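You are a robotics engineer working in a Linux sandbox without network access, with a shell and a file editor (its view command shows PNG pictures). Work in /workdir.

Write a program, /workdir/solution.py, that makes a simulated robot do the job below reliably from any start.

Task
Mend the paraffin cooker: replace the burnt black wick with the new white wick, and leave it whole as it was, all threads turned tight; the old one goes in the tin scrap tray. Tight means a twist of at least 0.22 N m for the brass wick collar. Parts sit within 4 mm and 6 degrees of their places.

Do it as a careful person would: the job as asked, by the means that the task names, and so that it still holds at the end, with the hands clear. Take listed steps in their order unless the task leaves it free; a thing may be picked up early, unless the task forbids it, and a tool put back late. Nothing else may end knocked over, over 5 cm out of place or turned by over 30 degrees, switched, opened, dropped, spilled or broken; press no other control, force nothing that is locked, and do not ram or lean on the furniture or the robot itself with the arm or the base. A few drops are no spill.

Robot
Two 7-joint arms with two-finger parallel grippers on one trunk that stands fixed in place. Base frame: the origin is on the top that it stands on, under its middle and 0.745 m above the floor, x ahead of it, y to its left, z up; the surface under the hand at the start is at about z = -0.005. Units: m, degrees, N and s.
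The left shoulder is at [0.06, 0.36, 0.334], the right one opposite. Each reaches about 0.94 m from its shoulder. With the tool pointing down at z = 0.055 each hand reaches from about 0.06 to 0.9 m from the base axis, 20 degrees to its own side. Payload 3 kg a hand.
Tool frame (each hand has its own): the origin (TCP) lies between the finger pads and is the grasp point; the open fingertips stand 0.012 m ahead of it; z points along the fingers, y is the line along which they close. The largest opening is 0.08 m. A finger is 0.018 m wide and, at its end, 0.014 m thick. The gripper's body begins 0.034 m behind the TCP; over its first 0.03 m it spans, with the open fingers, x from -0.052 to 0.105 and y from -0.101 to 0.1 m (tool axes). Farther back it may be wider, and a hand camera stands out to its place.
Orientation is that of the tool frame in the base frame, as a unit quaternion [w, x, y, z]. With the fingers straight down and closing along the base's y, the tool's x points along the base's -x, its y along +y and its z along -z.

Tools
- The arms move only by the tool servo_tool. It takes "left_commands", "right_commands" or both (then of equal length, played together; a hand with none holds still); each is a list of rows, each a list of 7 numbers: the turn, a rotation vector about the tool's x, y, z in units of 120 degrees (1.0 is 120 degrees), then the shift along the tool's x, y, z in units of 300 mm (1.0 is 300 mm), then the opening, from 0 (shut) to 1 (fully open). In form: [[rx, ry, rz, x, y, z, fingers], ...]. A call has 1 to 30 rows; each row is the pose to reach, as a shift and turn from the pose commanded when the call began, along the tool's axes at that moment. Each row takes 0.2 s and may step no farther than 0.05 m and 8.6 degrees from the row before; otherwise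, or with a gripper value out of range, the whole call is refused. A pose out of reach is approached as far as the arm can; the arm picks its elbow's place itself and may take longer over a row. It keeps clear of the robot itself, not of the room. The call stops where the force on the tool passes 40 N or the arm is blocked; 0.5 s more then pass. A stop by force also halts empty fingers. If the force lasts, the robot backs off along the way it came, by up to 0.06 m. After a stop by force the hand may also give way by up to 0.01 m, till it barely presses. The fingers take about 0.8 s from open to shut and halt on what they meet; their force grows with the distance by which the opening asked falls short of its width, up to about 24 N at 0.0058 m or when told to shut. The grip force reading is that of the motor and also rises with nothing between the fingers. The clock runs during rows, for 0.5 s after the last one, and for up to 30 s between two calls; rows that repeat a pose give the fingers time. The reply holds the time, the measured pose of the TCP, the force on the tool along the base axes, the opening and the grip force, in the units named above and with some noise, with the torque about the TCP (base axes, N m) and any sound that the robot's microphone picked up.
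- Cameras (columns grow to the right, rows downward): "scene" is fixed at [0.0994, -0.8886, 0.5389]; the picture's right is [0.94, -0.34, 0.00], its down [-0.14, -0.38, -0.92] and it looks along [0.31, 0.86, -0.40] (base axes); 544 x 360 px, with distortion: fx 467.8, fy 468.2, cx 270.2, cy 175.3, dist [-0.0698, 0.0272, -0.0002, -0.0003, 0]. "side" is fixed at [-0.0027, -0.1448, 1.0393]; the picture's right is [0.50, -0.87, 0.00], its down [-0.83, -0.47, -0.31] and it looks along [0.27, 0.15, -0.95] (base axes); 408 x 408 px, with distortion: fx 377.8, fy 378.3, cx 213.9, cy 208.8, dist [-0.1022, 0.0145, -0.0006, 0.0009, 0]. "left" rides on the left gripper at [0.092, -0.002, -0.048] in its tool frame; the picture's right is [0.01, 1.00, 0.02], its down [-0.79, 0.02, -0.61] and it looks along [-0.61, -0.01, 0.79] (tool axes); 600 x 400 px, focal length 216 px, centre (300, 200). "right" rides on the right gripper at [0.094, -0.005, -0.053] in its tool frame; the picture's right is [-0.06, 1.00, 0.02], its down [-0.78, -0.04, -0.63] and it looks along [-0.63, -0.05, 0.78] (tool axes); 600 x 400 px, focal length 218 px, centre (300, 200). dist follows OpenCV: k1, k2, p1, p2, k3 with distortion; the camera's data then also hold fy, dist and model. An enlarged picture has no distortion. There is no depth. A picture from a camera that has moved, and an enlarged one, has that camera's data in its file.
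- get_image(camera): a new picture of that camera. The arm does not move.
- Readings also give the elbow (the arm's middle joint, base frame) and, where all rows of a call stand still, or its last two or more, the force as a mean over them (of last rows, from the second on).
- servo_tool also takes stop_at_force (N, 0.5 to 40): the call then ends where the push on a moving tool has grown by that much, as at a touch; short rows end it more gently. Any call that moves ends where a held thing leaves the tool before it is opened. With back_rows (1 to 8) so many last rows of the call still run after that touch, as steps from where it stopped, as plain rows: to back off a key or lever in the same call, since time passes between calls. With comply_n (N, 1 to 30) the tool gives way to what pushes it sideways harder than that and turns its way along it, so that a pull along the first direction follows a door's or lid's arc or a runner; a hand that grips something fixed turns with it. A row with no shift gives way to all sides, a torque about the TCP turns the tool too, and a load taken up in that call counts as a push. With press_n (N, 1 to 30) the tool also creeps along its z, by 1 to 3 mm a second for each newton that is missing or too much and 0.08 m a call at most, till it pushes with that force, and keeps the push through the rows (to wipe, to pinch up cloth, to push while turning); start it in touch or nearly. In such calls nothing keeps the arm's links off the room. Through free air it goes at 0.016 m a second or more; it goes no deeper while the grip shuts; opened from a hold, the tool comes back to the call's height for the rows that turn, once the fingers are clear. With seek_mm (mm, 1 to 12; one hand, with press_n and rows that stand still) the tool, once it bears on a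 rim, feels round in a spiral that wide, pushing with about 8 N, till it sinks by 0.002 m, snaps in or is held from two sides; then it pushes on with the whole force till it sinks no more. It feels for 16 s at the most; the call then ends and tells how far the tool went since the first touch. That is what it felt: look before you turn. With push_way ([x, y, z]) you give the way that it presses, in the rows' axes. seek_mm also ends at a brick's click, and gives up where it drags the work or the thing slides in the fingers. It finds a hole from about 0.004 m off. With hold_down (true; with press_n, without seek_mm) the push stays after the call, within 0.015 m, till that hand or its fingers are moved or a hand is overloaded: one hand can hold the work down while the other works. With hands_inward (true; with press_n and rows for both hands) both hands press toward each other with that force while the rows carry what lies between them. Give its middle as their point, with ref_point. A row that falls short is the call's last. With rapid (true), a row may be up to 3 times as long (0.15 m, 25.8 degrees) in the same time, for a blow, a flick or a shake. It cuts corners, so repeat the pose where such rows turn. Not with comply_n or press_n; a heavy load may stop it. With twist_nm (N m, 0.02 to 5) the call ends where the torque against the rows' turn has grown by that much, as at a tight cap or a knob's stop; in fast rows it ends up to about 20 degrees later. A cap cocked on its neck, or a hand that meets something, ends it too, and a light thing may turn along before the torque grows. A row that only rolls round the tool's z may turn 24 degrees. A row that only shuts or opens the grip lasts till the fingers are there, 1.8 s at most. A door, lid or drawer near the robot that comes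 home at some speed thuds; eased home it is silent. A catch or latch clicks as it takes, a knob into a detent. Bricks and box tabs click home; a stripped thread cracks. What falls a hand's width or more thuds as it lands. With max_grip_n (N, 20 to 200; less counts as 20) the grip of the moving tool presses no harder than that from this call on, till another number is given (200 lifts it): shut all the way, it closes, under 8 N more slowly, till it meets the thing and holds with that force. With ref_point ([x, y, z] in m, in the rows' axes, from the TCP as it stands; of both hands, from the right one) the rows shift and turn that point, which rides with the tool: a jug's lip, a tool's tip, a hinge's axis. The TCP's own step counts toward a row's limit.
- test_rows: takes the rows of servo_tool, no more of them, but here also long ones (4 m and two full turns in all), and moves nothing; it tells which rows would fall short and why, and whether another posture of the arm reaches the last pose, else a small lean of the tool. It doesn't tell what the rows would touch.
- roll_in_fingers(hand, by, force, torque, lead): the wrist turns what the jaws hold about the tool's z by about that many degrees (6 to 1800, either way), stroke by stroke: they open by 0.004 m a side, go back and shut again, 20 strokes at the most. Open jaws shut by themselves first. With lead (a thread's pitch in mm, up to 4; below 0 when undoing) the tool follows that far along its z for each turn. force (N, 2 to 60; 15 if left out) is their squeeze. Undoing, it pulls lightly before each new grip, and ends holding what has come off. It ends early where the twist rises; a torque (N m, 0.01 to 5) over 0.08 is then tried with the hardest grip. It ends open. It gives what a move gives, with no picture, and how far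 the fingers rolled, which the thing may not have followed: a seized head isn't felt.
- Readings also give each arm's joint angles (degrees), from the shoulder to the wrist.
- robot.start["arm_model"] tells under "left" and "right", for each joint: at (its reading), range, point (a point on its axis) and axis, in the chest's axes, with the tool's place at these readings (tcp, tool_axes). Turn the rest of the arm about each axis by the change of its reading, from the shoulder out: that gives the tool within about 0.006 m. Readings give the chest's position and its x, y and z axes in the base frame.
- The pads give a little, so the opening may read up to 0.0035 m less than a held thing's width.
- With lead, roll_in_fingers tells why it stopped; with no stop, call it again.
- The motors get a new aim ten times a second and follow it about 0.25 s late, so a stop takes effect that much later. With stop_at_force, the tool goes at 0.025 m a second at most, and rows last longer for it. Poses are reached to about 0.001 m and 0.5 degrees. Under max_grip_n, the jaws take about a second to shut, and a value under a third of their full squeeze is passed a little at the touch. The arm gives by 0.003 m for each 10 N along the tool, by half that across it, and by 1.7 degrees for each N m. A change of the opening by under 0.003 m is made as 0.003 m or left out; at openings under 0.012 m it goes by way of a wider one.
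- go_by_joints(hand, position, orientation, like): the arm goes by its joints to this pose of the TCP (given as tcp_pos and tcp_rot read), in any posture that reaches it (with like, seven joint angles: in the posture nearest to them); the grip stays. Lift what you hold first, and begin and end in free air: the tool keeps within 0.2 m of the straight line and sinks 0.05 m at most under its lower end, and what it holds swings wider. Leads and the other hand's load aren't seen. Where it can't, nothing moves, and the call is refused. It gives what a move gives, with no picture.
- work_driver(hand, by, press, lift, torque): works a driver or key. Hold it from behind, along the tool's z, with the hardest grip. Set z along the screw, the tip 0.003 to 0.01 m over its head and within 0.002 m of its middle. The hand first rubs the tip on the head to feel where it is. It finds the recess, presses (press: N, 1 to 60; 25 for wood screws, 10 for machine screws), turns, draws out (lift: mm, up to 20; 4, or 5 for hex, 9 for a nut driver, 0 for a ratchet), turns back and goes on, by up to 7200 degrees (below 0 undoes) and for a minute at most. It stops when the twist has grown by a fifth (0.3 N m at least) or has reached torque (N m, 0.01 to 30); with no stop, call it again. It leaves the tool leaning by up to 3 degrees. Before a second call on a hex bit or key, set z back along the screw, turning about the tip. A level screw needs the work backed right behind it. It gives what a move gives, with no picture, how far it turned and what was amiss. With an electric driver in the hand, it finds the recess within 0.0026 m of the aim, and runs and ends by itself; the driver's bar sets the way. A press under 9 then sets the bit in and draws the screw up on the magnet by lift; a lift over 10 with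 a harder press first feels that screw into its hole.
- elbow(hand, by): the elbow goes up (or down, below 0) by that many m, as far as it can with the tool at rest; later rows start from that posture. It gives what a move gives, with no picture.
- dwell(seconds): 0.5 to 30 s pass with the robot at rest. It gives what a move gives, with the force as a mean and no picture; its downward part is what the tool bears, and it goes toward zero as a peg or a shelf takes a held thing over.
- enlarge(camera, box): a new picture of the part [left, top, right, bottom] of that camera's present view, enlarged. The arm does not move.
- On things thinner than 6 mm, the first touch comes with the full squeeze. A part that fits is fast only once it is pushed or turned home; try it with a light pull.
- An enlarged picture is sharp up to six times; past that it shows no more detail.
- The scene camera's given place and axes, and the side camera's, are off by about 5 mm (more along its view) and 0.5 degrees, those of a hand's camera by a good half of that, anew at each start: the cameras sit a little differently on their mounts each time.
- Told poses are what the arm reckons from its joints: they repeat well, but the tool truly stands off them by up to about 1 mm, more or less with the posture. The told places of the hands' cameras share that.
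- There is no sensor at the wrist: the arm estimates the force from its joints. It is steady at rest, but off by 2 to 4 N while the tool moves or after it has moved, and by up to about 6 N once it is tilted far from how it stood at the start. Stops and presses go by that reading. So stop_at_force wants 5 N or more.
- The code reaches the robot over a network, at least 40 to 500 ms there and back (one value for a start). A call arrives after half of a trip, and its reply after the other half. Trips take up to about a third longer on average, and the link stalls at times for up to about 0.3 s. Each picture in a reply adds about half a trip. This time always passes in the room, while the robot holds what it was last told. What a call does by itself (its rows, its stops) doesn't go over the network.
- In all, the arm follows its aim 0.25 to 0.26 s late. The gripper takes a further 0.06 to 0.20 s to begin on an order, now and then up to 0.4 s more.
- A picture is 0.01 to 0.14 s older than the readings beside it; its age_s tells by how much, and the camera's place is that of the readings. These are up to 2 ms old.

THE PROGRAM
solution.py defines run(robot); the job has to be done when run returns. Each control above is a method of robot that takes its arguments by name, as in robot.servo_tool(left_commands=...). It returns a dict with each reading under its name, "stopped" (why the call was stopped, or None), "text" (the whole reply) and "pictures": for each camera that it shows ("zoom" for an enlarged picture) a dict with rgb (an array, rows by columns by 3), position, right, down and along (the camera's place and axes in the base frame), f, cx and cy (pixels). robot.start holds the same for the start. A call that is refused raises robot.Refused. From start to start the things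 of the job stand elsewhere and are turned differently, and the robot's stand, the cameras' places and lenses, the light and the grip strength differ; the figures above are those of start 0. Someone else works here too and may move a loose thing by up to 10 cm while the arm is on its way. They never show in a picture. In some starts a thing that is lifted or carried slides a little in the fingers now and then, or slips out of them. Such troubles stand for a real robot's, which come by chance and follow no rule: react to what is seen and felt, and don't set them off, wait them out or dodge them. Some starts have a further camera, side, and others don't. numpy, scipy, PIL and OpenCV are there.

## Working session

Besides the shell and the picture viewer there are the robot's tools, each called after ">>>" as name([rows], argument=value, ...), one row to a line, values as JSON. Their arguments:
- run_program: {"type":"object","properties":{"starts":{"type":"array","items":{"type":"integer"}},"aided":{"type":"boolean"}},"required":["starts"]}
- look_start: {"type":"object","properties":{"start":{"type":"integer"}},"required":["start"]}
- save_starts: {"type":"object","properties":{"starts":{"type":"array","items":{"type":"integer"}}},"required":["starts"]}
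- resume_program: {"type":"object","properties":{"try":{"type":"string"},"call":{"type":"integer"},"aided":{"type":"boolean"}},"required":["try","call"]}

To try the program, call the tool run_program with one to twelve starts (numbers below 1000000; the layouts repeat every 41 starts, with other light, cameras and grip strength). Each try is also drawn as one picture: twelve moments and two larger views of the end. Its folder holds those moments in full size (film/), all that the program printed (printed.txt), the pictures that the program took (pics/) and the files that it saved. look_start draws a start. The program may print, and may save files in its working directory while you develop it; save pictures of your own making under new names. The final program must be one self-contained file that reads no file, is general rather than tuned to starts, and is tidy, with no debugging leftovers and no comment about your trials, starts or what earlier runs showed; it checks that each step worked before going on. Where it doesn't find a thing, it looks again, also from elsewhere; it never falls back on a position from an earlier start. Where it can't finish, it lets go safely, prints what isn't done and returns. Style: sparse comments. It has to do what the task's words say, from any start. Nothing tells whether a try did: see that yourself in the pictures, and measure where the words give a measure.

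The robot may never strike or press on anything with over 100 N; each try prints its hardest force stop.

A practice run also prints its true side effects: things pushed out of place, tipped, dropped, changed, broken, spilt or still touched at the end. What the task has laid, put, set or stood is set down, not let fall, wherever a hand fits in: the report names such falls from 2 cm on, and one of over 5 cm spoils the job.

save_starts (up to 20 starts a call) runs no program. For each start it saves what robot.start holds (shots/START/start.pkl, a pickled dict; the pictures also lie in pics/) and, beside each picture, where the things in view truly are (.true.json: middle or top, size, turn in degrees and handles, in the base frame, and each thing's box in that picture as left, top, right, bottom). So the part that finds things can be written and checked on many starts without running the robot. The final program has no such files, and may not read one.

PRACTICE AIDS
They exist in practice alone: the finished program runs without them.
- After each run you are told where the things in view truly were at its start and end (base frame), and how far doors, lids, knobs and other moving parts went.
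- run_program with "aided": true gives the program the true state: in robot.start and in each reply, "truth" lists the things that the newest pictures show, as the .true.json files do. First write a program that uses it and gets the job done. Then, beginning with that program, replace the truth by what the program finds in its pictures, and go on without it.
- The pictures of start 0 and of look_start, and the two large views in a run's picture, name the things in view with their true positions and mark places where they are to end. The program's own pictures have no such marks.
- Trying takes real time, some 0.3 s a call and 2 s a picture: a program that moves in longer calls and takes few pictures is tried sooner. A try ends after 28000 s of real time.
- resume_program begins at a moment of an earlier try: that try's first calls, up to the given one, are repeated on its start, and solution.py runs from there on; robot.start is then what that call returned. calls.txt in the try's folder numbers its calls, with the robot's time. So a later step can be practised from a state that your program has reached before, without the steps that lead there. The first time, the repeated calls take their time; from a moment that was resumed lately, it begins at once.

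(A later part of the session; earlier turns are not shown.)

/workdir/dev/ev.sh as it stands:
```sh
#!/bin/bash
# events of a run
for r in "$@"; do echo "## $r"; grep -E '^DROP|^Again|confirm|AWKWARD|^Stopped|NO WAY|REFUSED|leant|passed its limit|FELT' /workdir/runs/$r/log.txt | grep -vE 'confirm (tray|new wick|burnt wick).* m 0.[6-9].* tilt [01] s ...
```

>>> run_program(starts=[10,1,3,12], aided=true)

```text
start 10: the program ran to its end; ended at 962 s after 331 calls; force stops 0; side effects: none; picture: runs/024_start10/film.png
truly, at the start (base frame, m): green paraffin cooker tank middle [0.291, -0.173, 0.043], turned -107.0 degrees; new white wick middle [0.186, 0.03, 0.014], turned -54.0 degrees; flanged outer sleeve middle [0.291, -0.173, 0.105], turned -107.0 degrees; orange burner casing middle [0.291, -0.173, 0.106], turned -107.0 degrees; flame spreader middle [0.291, -0.173, 0.147], turned -107.0 degrees; black pot stand middle [0.291, -0.173, 0.113], turned -107.0 degrees; brass wick collar middle [0.291, -0.173, 0.06], turned -107.0 degrees; tin scrap tray top [0.367, 0.089, 0.002], turned -72.0 degrees; paraffin cooker leaflet middle [0.608, -0.095, 0.133], turned -97.0 degrees; tin scrap tray middle [0.367, 0.089, 0.01], turned -72.0 degrees
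truly, at the end (base frame, m): green paraffin cooker tank middle [0.291, -0.173, 0.043], turned -107.0 degrees; new white wick middle [0.186, 0.03, 0.014], turned -54.0 degrees; flanged outer sleeve middle [0.291, -0.173, 0.105], turned -107.0 degrees; orange burner casing middle [0.291, -0.173, 0.106], turned -107.0 degrees; flame spreader middle [0.29, -0.172, 0.147], turned -106.0 degrees; black pot stand middle [0.395, -0.601, 0.064], turned -165.0 degrees; brass wick collar middle [0.291, -0.173, 0.06], turned -107.0 degrees; tin scrap tray top [0.367, 0.089, 0.002], turned -72.0 degrees
Stopped: something that the job needs is nowhere to be seen.
Not done: take off the flame spreader; take off the casing; take off the outer sleeve; take off the inner sleeve; take off the collar; put the burnt wick in the tray; fit the new wick; fit the collar; tighten the collar; fit the inner sleeve; fit the outer sleeve; fit the casing; fit the flame spreader; fit the pot stand.

start 1: the program ran to its end; ended at 1251 s after 513 calls; force stops 0; side effects: none; picture: runs/024_start1/film.png
truly, at the start (base frame, m): green paraffin cooker tank middle [0.259, -0.116, 0.047], turned -108.0 degrees; new white wick middle [0.313, 0.091, 0.016], turned 103.0 degrees; flanged outer sleeve middle [0.259, -0.116, 0.113], turned -108.0 degrees; orange burner casing middle [0.259, -0.116, 0.114], turned -108.0 degrees; flame spreader middle [0.259, -0.116, 0.158], turned -108.0 degrees; black pot stand middle [0.259, -0.116, 0.122], turned -108.0 degrees; brass wick collar middle [0.259, -0.116, 0.065], turned -108.0 degrees; tin scrap tray top [0.397, 0.199, 0.003], turned -105.0 degrees; paraffin cooker leaflet middle [0.595, -0.017, 0.125], turned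 -92.0 degrees; tin scrap tray middle [0.397, 0.199, 0.011], turned -105.0 degrees
truly, at the end (base frame, m): green paraffin cooker tank middle [0.259, -0.116, 0.047], turned -108.0 degrees; new white wick middle [0.313, 0.091, 0.016], turned 103.0 degrees; narrow inner sleeve middle [0.42, -0.025, 0.034], turned -135.0 degrees; flanged outer sleeve middle [0.545, -0.574, 0.037], turned 171.0 degrees; orange burner casing middle [0.245, -0.55, 0.035], turned 120.0 degrees; flame spreader middle [0.195, 0.076, 0.013], turned -105.0 degrees; black pot stand middle [0.394, -0.399, 0.069], turned -165.0 degrees; brass wick collar middle [0.259, -0.116, 0.069], turned 73.0 degrees; burnt black wick middle [0.259, -0.116, 0.076], turned -108.0 degrees; tin scrap tray top [0.397, 0.199, 0.003], turned -105.0 degrees
Stopped: no hand can move the collar.
Not done: take off the collar; put the burnt wick in the tray; fit the new wick; fit the collar; tighten the collar; fit the inner sleeve; fit the outer sleeve; fit the casing; fit the flame spreader; fit the pot stand.

start 3: the program ran to its end; ended at 235 s after 79 calls; force stops 0; side effects: none; picture: runs/024_start3/film.png
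truly, at the start (base frame, m): green paraffin cooker tank middle [0.29, -0.195, 0.035], turned -68.0 degrees; new white wick middle [0.262, 0.042, 0.006], turned 79.0 degrees; flanged outer sleeve middle [0.29, -0.195, 0.097], turned -68.0 degrees; orange burner casing middle [0.29, -0.195, 0.098], turned -68.0 degrees; flame spreader middle [0.29, -0.195, 0.139], turned -68.0 degrees; black pot stand middle [0.29, -0.195, 0.105], turned -68.0 degrees; brass wick collar middle [0.29, -0.195, 0.052], turned -68.0 degrees; tin scrap tray top [0.225, 0.203, -0.006], turned -48.0 degrees; paraffin cooker leaflet middle [0.574, -0.036, 0.125], turned -85.0 degrees
truly, at the end (base frame, m): 
Stopped: too many steps went wrong.
Not done: take off the pot stand; take off the flame spreader; take off the casing; take off the outer sleeve; take off the inner sleeve; take off the collar; put the burnt wick in the tray; fit the new wick; fit the collar; tighten the collar; fit the inner sleeve; fit the outer sleeve; fit the casing; fit the flame spreader; fit the pot stand.

start 12: the program ran to its end; ended at 611 s after 232 calls; force stops 0; side effects: none; picture: runs/024_start12/film.png
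truly, at the start (base frame, m): green paraffin cooker tank middle [0.233, -0.123, 0.043], turned -133.0 degrees; new white wick middle [0.202, 0.195, 0.012], turned -163.0 degrees; flanged outer sleeve middle [0.233, -0.123, 0.108], turned -133.0 degrees; orange burner casing middle [0.233, -0.123, 0.109], turned -133.0 degrees; flame spreader middle [0.233, -0.123, 0.153], turned -133.0 degrees; black pot stand middle [0.233, -0.123, 0.117], turned -133.0 degrees; brass wick collar middle [0.233, -0.123, 0.061], turned -133.0 degrees; tin scrap tray top [0.354, 0.156, 0.0], turned -91.0 degrees; paraffin cooker leaflet middle [0.576, -0.164, 0.136], turned -83.0 degrees; tin scrap tray middle [0.354, 0.156, 0.009], turned -91.0 degrees
truly, at the end (base frame, m): green paraffin cooker tank middle [0.233, -0.123, 0.043], turned -133.0 degrees; new white wick middle [0.202, 0.195, 0.012], turned -163.0 degrees; narrow inner sleeve middle [0.251, -0.054, 0.067], turned -73.0 degrees; flanged outer sleeve middle [0.47, -0.573, 0.033], turned 135.0 degrees; orange burner casing middle [0.245, -0.574, 0.031], turned 120.0 degrees; flame spreader middle [0.569, 0.224, 0.009], turned -75.0 degrees; black pot stand middle [0.345, -0.35, 0.065], turned -120.0 degrees; brass wick collar middle [0.233, -0.123, 0.061], turned -133.0 degrees; burnt black wick middle [0.233, -0.123, 0.072], turned -133.0 degrees; tin scrap tray top [0.354, 0.156, 0.0], turned -91.0 degrees
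Stopped: no hand can move the inner sleeve.
Not done: take off the inner sleeve; take off the collar; put the burnt wick in the tray; fit the new wick; fit the collar; tighten the collar; fit the inner sleeve; fit the outer sleeve; fit the casing; fit the flame spreader; fit the pot stand.
```

```bash
cd /workdir; dev/ev.sh 024_start{10,1,3,12}
```

```text
## 024_start10
DROP flame spreader [ 321 -179 259.]
Again flame spreader Lost [] lower/go/move/jaws/send 204
 confirm flame spreader [] m 0 [ 44 -19 13.] tilt 33 err [-246.5 153.2] z -140.4 tilt 0
 confirm flame spreader [] m 0 [ 98 280 7.] tilt 143 err [-192.3 451.6] z -143.3 tilt 0
 confirm flame spreader v30 m 0.18 [708 446 16.] tilt 132 err [418.4 618.2] z -138.2 tilt 0
 confirm flame spreader v33 m 0.15 [663 455 -2.] tilt 128 err [372.6 627.2] z -157.7 tilt 0
 confirm flame spreader v39 m 0.29 [182 27 -9.] tilt 32 err [-107.7 198.8] z -162.5 tilt 0
 confirm flame spreader v45 m 0.47 [ 359 -376 21.] tilt 56 err [ 68.5 -203.6] z -138.9 tilt 0
== flame spreader None right 25 [ 0.381 -0.381] AWKWARD 56 -> 10 121
Again flame spreader Again ['flame spreader'] take/approach/see 499
 confirm flame spreader [] m 0 [ 808 -309 3.] tilt 141 err [ 518.3 -137.2] z -147.9 tilt 0
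 confirm flame spreader [] m 0 [ 804 -337 8.] tilt 141 err [ 513.9 -165.4] z -142.8 tilt 0
 confirm flame spreader [] m 0 [ 37 270 4.] tilt 37 err [-253 442.5] z -150.5 tilt 0
 confirm flame spreader [] m 0 [ 39 248 13.] tilt 32 err [-250.8 419.9] z -140.6 tilt 0
 confirm flame spreader v62 m 0.01 [ 48 -41 -6.] tilt 54 err [-242.4 131.3] z -165.2 tilt 0
 confirm flame spreader v65 m 0.34 [ 30 -26 15.] tilt 57 err [-260.2 146.3] z -145.0 tilt 0
 confirm flame spreader [] m 0 [754 284 25.] tilt 38 err [463.6 455.8] z -130.7 tilt 0
 confirm flame spreader [] m 0 [ 95 291 2.] tilt 143 err [-194.6 462.7] z -148.1 tilt 0
 confirm flame spreader [] m 0 [ 36 239 12.] tilt 142 err [-254 411.4] z -138.7 tilt 0
 confirm flame spreader [] m 0 [ 27 255 2.] tilt 143 err [-263.5 427.4] z -148.3 tilt 0
 confirm flame spreader [] m 0 [ 816 -654 7.] tilt 152 err [ 525.8 -481.6] z -141.6 tilt 0
 confirm flame spreader [] m 0 [ 810 -667 11.] tilt 152 err [ 519.6 -495.3] z -137.9 tilt 0
 confirm flame spreader v80 m 0.1 [ 814 -610 38.] tilt 57 err [ 524.2 -438.5] z -122.2 tilt 0
 confirm flame spreader [] m 0 [ 818 -619 16.] tilt 37 err [ 528.4 -447.4] z -138.6 tilt 0
 confirm flame spreader v86 m 0.11 [ -1 -755 20.] tilt 126 err [-291 -582.8] z -136.6 tilt 0
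 confirm flame spreader v89 m 0.04 [ 10 -748 18.] tilt 146 err [-279.8 -576.5] z -131.4 tilt 0
Stopped: something that the job needs is nowhere to be seen.
## 024_start1
DROP pot stand [ 365 -389 326.]
Again pot stand Lost [] lower/go/move/jaws/send 156
 confirm pot stand v23 m 0.82 [ 396 -339 69.] tilt 0 err [ 0 -0.5] z 0.8 yaw -0.3 tilt 0
DROP outer sleeve [ 436 -230 234.]
Again outer sleeve Lost [] lower/go/move/jaws/send 354
 confirm outer sleeve v42 m 0.78 [ 396 -172 37.] tilt 0 err [0.1 0.2] z -0.6 tilt 0
DROP collar [ 259 -115 205.]
Again collar Lost [] lower/go/move/jaws/send 683
 confirm collar v66 m 0.17 [ 253 -531 4.] tilt 156 err [ -5.6 -415.5] z -75.8 tilt 0
 confirm collar v69 m 0.1 [429 266 -8.] tilt 26 err [169.9 382.5] z -88.9 tilt 0
 confirm collar v75 m 0.41 [ 450 -318 -2.] tilt 87 err [ 191.2 -201.6] z -90.2 tilt 0
 confirm collar v78 m 0.22 [ 249 -527 15.] tilt 8 err [ -9.6 -411.4] z -58.6 tilt 0
 confirm collar v84 m 0.01 [528 447 -3.] tilt 101 err [269.3 562.7] z -92.8 tilt 0
 confirm collar v87 m 0.04 [ 431 -706 26.] tilt 8 err [ 172.4 -589.8] z -47.7 tilt 0
 confirm collar [] m 0 [270 -12 35.] tilt 63 err [ 11.3 104.1] z -55.1 tilt 0
 confirm collar v93 m 0.4 [288 -9 27.] tilt 105 err [ 28.5 107 ] z -62.4 tilt 0
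 confirm collar v99 m 0.06 [ 228 -551 15.] tilt 21 err [ -30.7 -434.9] z -63.8 tilt 0
 confirm collar [] m 0 [103 563 6.] tilt 155 err [-156.1 678.5] z -74.1 tilt 0
 confirm collar v105 m 0.14 [ 244 -535 26.] tilt 10 err [ -14.9 -418.9] z -48.3 tilt 0
 confirm collar v108 m 0.22 [ 246 -533 11.] tilt 160 err [ -13 -416.5] z -67.7 tilt 0
 confirm collar v114 m 0.52 [ 552 -205 25.] tilt 93 err [293.3 -89.2] z -63.8 tilt 0
Stopped: no hand can move the collar.
## 024_start3
 confirm new wick v16 m 0.61 [262 43 5.] tilt 6 err [0.1 0.9] z -2.5 tilt 0
DROP pot stand [ 366 -326 292.]
Again pot stand Lost [] lower/go/move/jaws/send 154
 confirm pot stand v23 m 0.76 [ 588 -493 57.] tilt 180 
== pot stand None right 180 [ 0.58 -0.567] AWKWARD 180 -> 90 62
NO WAY [ 0.61 -9.27 -0.26 -64.26 -0.12 -0.03]
Again pot stand Again [] take/approach/go/balk 198
== pot stand None right 180 [ 0.587 -0.547] AWKWARD 180 -> 90 64
NO WAY [ 0.6 -20.1 -0.26 25.74 0.03 -0.12]
Again pot stand Again [] take/approach/go/balk 198
== pot stand None right 180 [ 0.587 -0.547] AWKWARD 180 -> 90 65
NO WAY [ 0.61 -9.27 -0.26 115.74 0.12 0.03]
Again pot stand Again [] take/approach/go/balk 198
== pot stand None right 180 [ 0.54 -0.433] AWKWARD 180 -> 90 67
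NO WAY [ 0.5 -6.96 -0.26 25.74 0.03 -0.12]
Again pot stand Again [] take/approach/go/balk 198
== pot stand None right 180 [ 0.573 -0.558] AWKWARD 180 -> 90 68
NO WAY [ 0.48 -20.32 -0.26 -64.26 -0.12 -0.03]
Again pot stand Again [] take/approach/go/balk 198
== pot stand None right 180 [ 0.533 -0.482] AWKWARD 180 -> 90 70
NO WAY [ 0.48 -20.32 -0.26 115.74 0.12 0.03]
Again pot stand Again [] take/approach/go/balk 198
== pot stand None right 180 [ 0.477 -0.435] AWKWARD 180 -> 90 71
NO WAY [ 0.61 -9.27 -0.26 -64.26 -0.12 -0.03]
Again pot stand Again [] take/approach/go/balk 198
== pot stand None right 180 [ 0.527 -0.58 ] AWKWARD 180 -> 90 73
NO WAY [ 0.6 -20.1 -0.26 25.74 0.03 -0.12]
Again pot stand Again [] take/approach/go/balk 198
== pot stand None right 180 [ 0.527 -0.58 ] AWKWARD 180 -> 90 74
NO WAY [ 0.61 -9.27 -0.26 115.74 0.12 0.03]
Again pot stand Again [] take/approach/go/balk 198
== pot stand None right 180 [ 0.493 -0.482] AWKWARD 180 -> 90 75
NO WAY [ 0.5 -6.96 -0.26 25.74 0.03 -0.12]
Again pot stand Again [] take/approach/go/balk 198
== pot stand None right 180 [ 0.493 -0.558] AWKWARD 180 -> 90 77
NO WAY [ 0.48 -20.32 -0.26 -64.26 -0.12 -0.03]
Again pot stand Again [] take/approach/go/balk 198
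== pot stand None right 180 [ 0.453 -0.442] AWKWARD 180 -> 90 78
NO WAY [ 0.48 -20.32 -0.26 115.74 0.12 0.03]
Again pot stand Again [] take/approach/go/balk 198
== pot stand None right 180 [ 0.527 -0.58 ] AWKWARD 180 -> 90 80
NO WAY [ 0.6 -20.1 -0.26 25.74 0.03 -0.12]
Again pot stand Again [] take/approach/go/balk 198
== pot stand None right 180 [ 0.453 -0.442] AWKWARD 180 -> 90 81
NO WAY [ 0.61 -9.27 -0.26 -64.26 -0.12 -0.03]
Again pot stand Again [] take/approach/go/balk 198
== pot stand None right 180 [ 0.527 -0.58 ] AWKWARD 180 -> 90 83
NO WAY [ 0.61 -9.27 -0.26 115.74 0.12 0.03]
Again pot stand Again [] take/approach/go/balk 198
== pot stand None right 180 [ 0.453 -0.442] AWKWARD 180 -> 90 84
NO WAY [ 0.5 -6.96 -0.26 25.74 0.03 -0.12]
Again pot stand Again [] take/approach/go/balk 198
== pot stand None right 180 [ 0.453 -0.558] AWKWARD 180 -> 90 86
NO WAY [ 0.48 -20.32 -0.26 -64.26 -0.12 -0.03]
Again pot stand Again [] take/approach/go/balk 198
== pot stand None right 180 [ 0.453 -0.442] AWKWARD 180 -> 90 87
NO WAY [ 0.48 -20.32 -0.26 115.74 0.12 0.03]
Again pot stand Again [] take/approach/go/balk 198
== pot stand None right 180 [ 0.485 -0.597] AWKWARD 180 -> 90 88
NO WAY [ 0.6 -20.1 -0.26 25.74 0.03 -0.12]
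Again pot stand Again [] take/approach/go/balk 198
== pot stand None right 180 [ 0.397 -0.515] AWKWARD 180 -> 90 90
NO WAY [ 0.61 -9.27 -0.26 -64.26 -0.12 -0.03]
Again pot stand Again [] take/approach/go/balk 198
== pot stand None right 180 [ 0.485 -0.597] AWKWARD 180 -> 90 91
NO WAY [ 0.61 -9.27 -0.26 115.74 0.12 0.03]
Again pot stand Again [] take/approach/go/balk 198
== pot stand None right 180 [ 0.427 -0.453] AWKWARD 180 -> 90 93
NO WAY [ 0.5 -6.96 -0.26 25.74 0.03 -0.12]
Again pot stand Again [] take/approach/go/balk 198
== pot stand None right 180 [ 0.413 -0.558] AWKWARD 180 -> 90 94
NO WAY [ 0.48 -20.32 -0.26 -64.26 -0.12 -0.03]
Again pot stand Again [] take/approach/go/balk 198
== pot stand None right 180 [ 0.427 -0.453] AWKWARD 180 -> 90 95
NO WAY [ 0.48 -20.32 -0.26 115.74 0.12 0.03]
Again pot stand Again [] take/approach/go/balk 198
== pot stand None right 180 [ 0.445 -0.597] AWKWARD 180 -> 90 97
NO WAY [ 0.6 -20.1 -0.26 25.74 0.03 -0.12]
Again pot stand Again [] take/approach/go/balk 198
== pot stand None right 180 [ 0.397 -0.515] AWKWARD 180 -> 90 98
NO WAY [ 0.61 -9.27 -0.26 -64.26 -0.12 -0.03]
Again pot stand Again [] take/approach/go/balk 198
== pot stand None right 180 [ 0.438 -0.613] AWKWARD 180 -> 90 100
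NO WAY [ 0.61 -9.27 -0.26 115.74 0.12 0.03]
Again pot stand Again [] take/approach/go/balk 198
== pot stand None right 180 [ 0.427 -0.453] AWKWARD 180 -> 90 101
NO WAY [ 0.5 -6.96 -0.26 25.74 0.03 -0.12]
Again pot stand Again [] take/approach/go/balk 198
== pot stand None right 180 [ 0.413 -0.558] AWKWARD 180 -> 90 103
NO WAY [ 0.48 -20.32 -0.26 -64.26 -0.12 -0.03]
Again pot stand Again [] take/approach/go/balk 198
== pot stand None right 180 [ 0.427 -0.453] AWKWARD 180 -> 90 104
NO WAY [ 0.48 -20.32 -0.26 115.74 0.12 0.03]
Again pot stand Again [] take/approach/go/balk 198
== pot stand None right 180 [ 0.398 -0.613] AWKWARD 180 -> 90 105
NO WAY [ 0.6 -20.1 -0.26 25.74 0.03 -0.12]
Again pot stand Again [] take/approach/go/balk 198
== pot stand None right 180 [ 0.397 -0.515] AWKWARD 180 -> 90 107
NO WAY [ 0.61 -9.27 -0.26 -64.26 -0.12 -0.03]
Again pot stand Again [] take/approach/go/balk 198
== pot stand None right 180 [ 0.398 -0.613] AWKWARD 180 -> 90 108
NO WAY [ 0.61 -9.27 -0.26 115.74 0.12 0.03]
Again pot stand Again [] take/approach/go/balk 198
== pot stand None right 180 [ 0.427 -0.453] AWKWARD 180 -> 90 110
NO WAY [ 0.5 -6.96 -0.26 25.74 0.03 -0.12]
Again pot stand Again [] take/approach/go/balk 198
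== pot stand None right 180 [ 0.387 -0.627] AWKWARD 180 -> 90 111
NO WAY [ 0.48 -20.32 -0.26 -64.26 -0.12 -0.03]
Again pot stand Again [] take/approach/go/balk 198
== pot stand None right 180 [ 0.373 -0.522] AWKWARD 180 -> 90 113
NO WAY [ 0.48 -20.32 -0.26 115.74 0.12 0.03]
Again pot stand Again [] take/approach/go/balk 198
== pot stand None right 180 [ 0.398 -0.613] AWKWARD 180 -> 90 114
NO WAY [ 0.6 -20.1 -0.26 25.74 0.03 -0.12]
Again pot stand Again [] take/approach/go/balk 198
== pot stand None right 180 [ 0.373 -0.522] AWKWARD 180 -> 90 115
NO WAY [ 0.61 -9.27 -0.26 -64.26 -0.12 -0.03]
Again pot stand Again [] take/approach/go/balk 198
== pot stand None right 180 [ 0.398 -0.613] AWKWARD 180 -> 90 117
NO WAY [ 0.61 -9.27 -0.26 115.74 0.12 0.03]
Again pot stand Again [] take/approach/go/balk 198
== pot stand None right 180 [ 0.373 -0.522] AWKWARD 180 -> 90 118
NO WAY [ 0.5 -6.96 -0.26 25.74 0.03 -0.12]
Again pot stand Again [] take/approach/go/balk 198
== pot stand None right 180 [ 0.387 -0.627] AWKWARD 180 -> 90 119
NO WAY [ 0.48 -20.32 -0.26 -64.26 -0.12 -0.03]
Again pot stand Again [] take/approach/go/balk 198
== pot stand None right 180 [ 0.373 -0.522] AWKWARD 180 -> 90 121
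NO WAY [ 0.48 -20.32 -0.26 115.74 0.12 0.03]
Again pot stand Again [] take/approach/go/balk 198
== pot stand None right 180 [ 0.398 -0.613] AWKWARD 180 -> 90 122
NO WAY [ 0.6 -20.1 -0.26 25.74 0.03 -0.12]
Again pot stand Again [] take/approach/go/balk 198
== pot stand None right 180 [ 0.373 -0.522] AWKWARD 180 -> 90 124
NO WAY [ 0.61 -9.27 -0.26 -64.26 -0.12 -0.03]
Again pot stand Again [] take/approach/go/balk 198
== pot stand None right 180 [ 0.398 -0.613] AWKWARD 180 -> 90 125
NO WAY [ 0.61 -9.27 -0.26 115.74 0.12 0.03]
Again pot stand Again [] take/approach/go/balk 198
== pot stand None right 180 [ 0.373 -0.522] AWKWARD 180 -> 90 126
NO WAY [ 0.5 -6.96 -0.26 25.74 0.03 -0.12]
Again pot stand Again [] take/approach/go/balk 198
== pot stand None right 180 [ 0.387 -0.627] AWKWARD 180 -> 90 128
NO WAY [ 0.48 -20.32 -0.26 -64.26 -0.12 -0.03]
Again pot stand Again [] take/approach/go/balk 198
== pot stand None right 180 [ 0.373 -0.522] AWKWARD 180 -> 90 129
NO WAY [ 0.48 -20.32 -0.26 115.74 0.12 0.03]
Again pot stand Again [] take/approach/go/balk 198
== pot stand None right 180 [ 0.398 -0.613] AWKWARD 180 -> 90 131
NO WAY [ 0.6 -20.1 -0.26 25.74 0.03 -0.12]
Again pot stand Again [] take/approach/go/balk 198
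== pot stand None right 180 [ 0.373 -0.522] AWKWARD 180 -> 90 132
NO WAY [ 0.61 -9.27 -0.26 -64.26 -0.12 -0.03]
Again pot stand Again [] take/approach/go/balk 198
== pot stand None right 180 [ 0.398 -0.613] AWKWARD 180 -> 90 134
NO WAY [ 0.61 -9.27 -0.26 115.74 0.12 0.03]
Again pot stand Again [] take/approach/go/balk 198
== pot stand None right 180 [ 0.373 -0.522] AWKWARD 180 -> 90 135
NO WAY [ 0.5 -6.96 -0.26 25.74 0.03 -0.12]
Again pot stand Again [] take/approach/go/balk 198
== pot stand None right 180 [ 0.387 -0.627] AWKWARD 180 -> 90 136
NO WAY [ 0.48 -20.32 -0.26 -64.26 -0.12 -0.03]
Again pot stand Again [] take/approach/go/balk 198
== pot stand None right 180 [ 0.373 -0.522] AWKWARD 180 -> 90 138
NO WAY [ 0.48 -20.32 -0.26 115.74 0.12 0.03]
Again pot stand Again [] take/approach/go/balk 198
== pot stand None right 180 [ 0.398 -0.613] AWKWARD 180 -> 90 139
NO WAY [ 0.6 -20.1 -0.26 25.74 0.03 -0.12]
Again pot stand Again [] take/approach/go/balk 198
== pot stand None right 180 [ 0.373 -0.522] AWKWARD 180 -> 90 141
NO WAY [ 0.61 -9.27 -0.26 -64.26 -0.12 -0.03]
Again pot stand Again [] take/approach/go/balk 198
== pot stand None right 180 [ 0.398 -0.613] AWKWARD 180 -> 90 142
NO WAY [ 0.61 -9.27 -0.26 115.74 0.12 0.03]
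Again pot stand Again [] take/approach/go/balk 198
== pot stand None right 180 [ 0.373 -0.522] AWKWARD 180 -> 90 144
NO WAY [ 0.5 -6.96 -0.26 25.74 0.03 -0.12]
Again pot stand Again [] take/approach/go/balk 198
== pot stand None right 180 [ 0.387 -0.627] AWKWARD 180 -> 90 145
NO WAY [ 0.48 -20.32 -0.26 -64.26 -0.12 -0.03]
Again pot stand Again [] take/approach/go/balk 198
== pot stand None right 180 [ 0.373 -0.522] AWKWARD 180 -> 90 147
NO WAY [ 0.48 -20.32 -0.26 115.74 0.12 0.03]
Again pot stand Again [] take/approach/go/balk 198
== pot stand None right 180 [ 0.398 -0.613] AWKWARD 180 -> 90 148
NO WAY [ 0.6 -20.1 -0.26 25.74 0.03 -0.12]
Again pot stand Again [] take/approach/go/balk 198
== pot stand None right 180 [ 0.373 -0.522] AWKWARD 180 -> 90 150
NO WAY [ 0.61 -9.27 -0.26 -64.26 -0.12 -0.03]
Again pot stand Again [] take/approach/go/balk 198
== pot stand None right 180 [ 0.373 -0.522] AWKWARD 180 -> 90 151
NO WAY [ 0.5 -6.96 -0.26 25.74 0.03 -0.12]
Again pot stand Again [] take/approach/go/balk 198
== pot stand None right 180 [ 0.398 -0.613] AWKWARD 180 -> 90 153
NO WAY [ 0.61 -9.27 -0.26 115.74 0.12 0.03]
Again pot stand Again [] take/approach/go/balk 198
== pot stand None right 180 [ 0.387 -0.627] AWKWARD 180 -> 90 154
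NO WAY [ 0.48 -20.32 -0.26 -64.26 -0.12 -0.03]
Again pot stand Again [] take/approach/go/balk 198
== pot stand None right 180 [ 0.373 -0.522] AWKWARD 180 -> 90 156
NO WAY [ 0.48 -20.32 -0.26 115.74 0.12 0.03]
Again pot stand Again [] take/approach/go/balk 198
== pot stand None right 180 [ 0.398 -0.613] AWKWARD 180 -> 90 157
NO WAY [ 0.6 -20.1 -0.26 25.74 0.03 -0.12]
Again pot stand Again [] take/approach/go/balk 198
Stopped: too many steps went wrong.
## 024_start12
DROP inner sleeve [339 -24 116.]
Again inner sleeve Lost [] lower/go/move/jaws/send 348
 confirm inner sleeve v39 m 0.29 [ 513 -272 22.] tilt 166 err [ 261.8 -218.3] z -63.6 tilt 90
 confirm inner sleeve [] m 0 [ 512 -278 18.] tilt 150 err [ 260.9 -224 ] z -68.3 tilt 90
 confirm inner sleeve [] m 0 [ 537 -313 23.] tilt 111 err [ 286.4 -258.8] z -54.5 tilt 90
 confirm inner sleeve [] m 0 [ 512 -272 18.] tilt 24 err [ 261.1 -218.5] z -65.0 tilt 90
 confirm inner sleeve [] m 0 [ 531 -356 5.] tilt 96 err [ 279.6 -301.9] z -66.3 tilt 90
 confirm inner sleeve v48 m 0.34 [ 468 -313 -4.] tilt 91 err [ 217.2 -258.6] z -71.6 tilt 90
 confirm inner sleeve [] m 0 [509 -63 28.] tilt 6 err [257.7 -8.7] z -55.1 tilt 90
 confirm inner sleeve v54 m 0.57 [251 -53 67.] tilt 90 err [0 0.5] z -0.7 tilt 90
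Stopped: no hand can move the inner sleeve.
```

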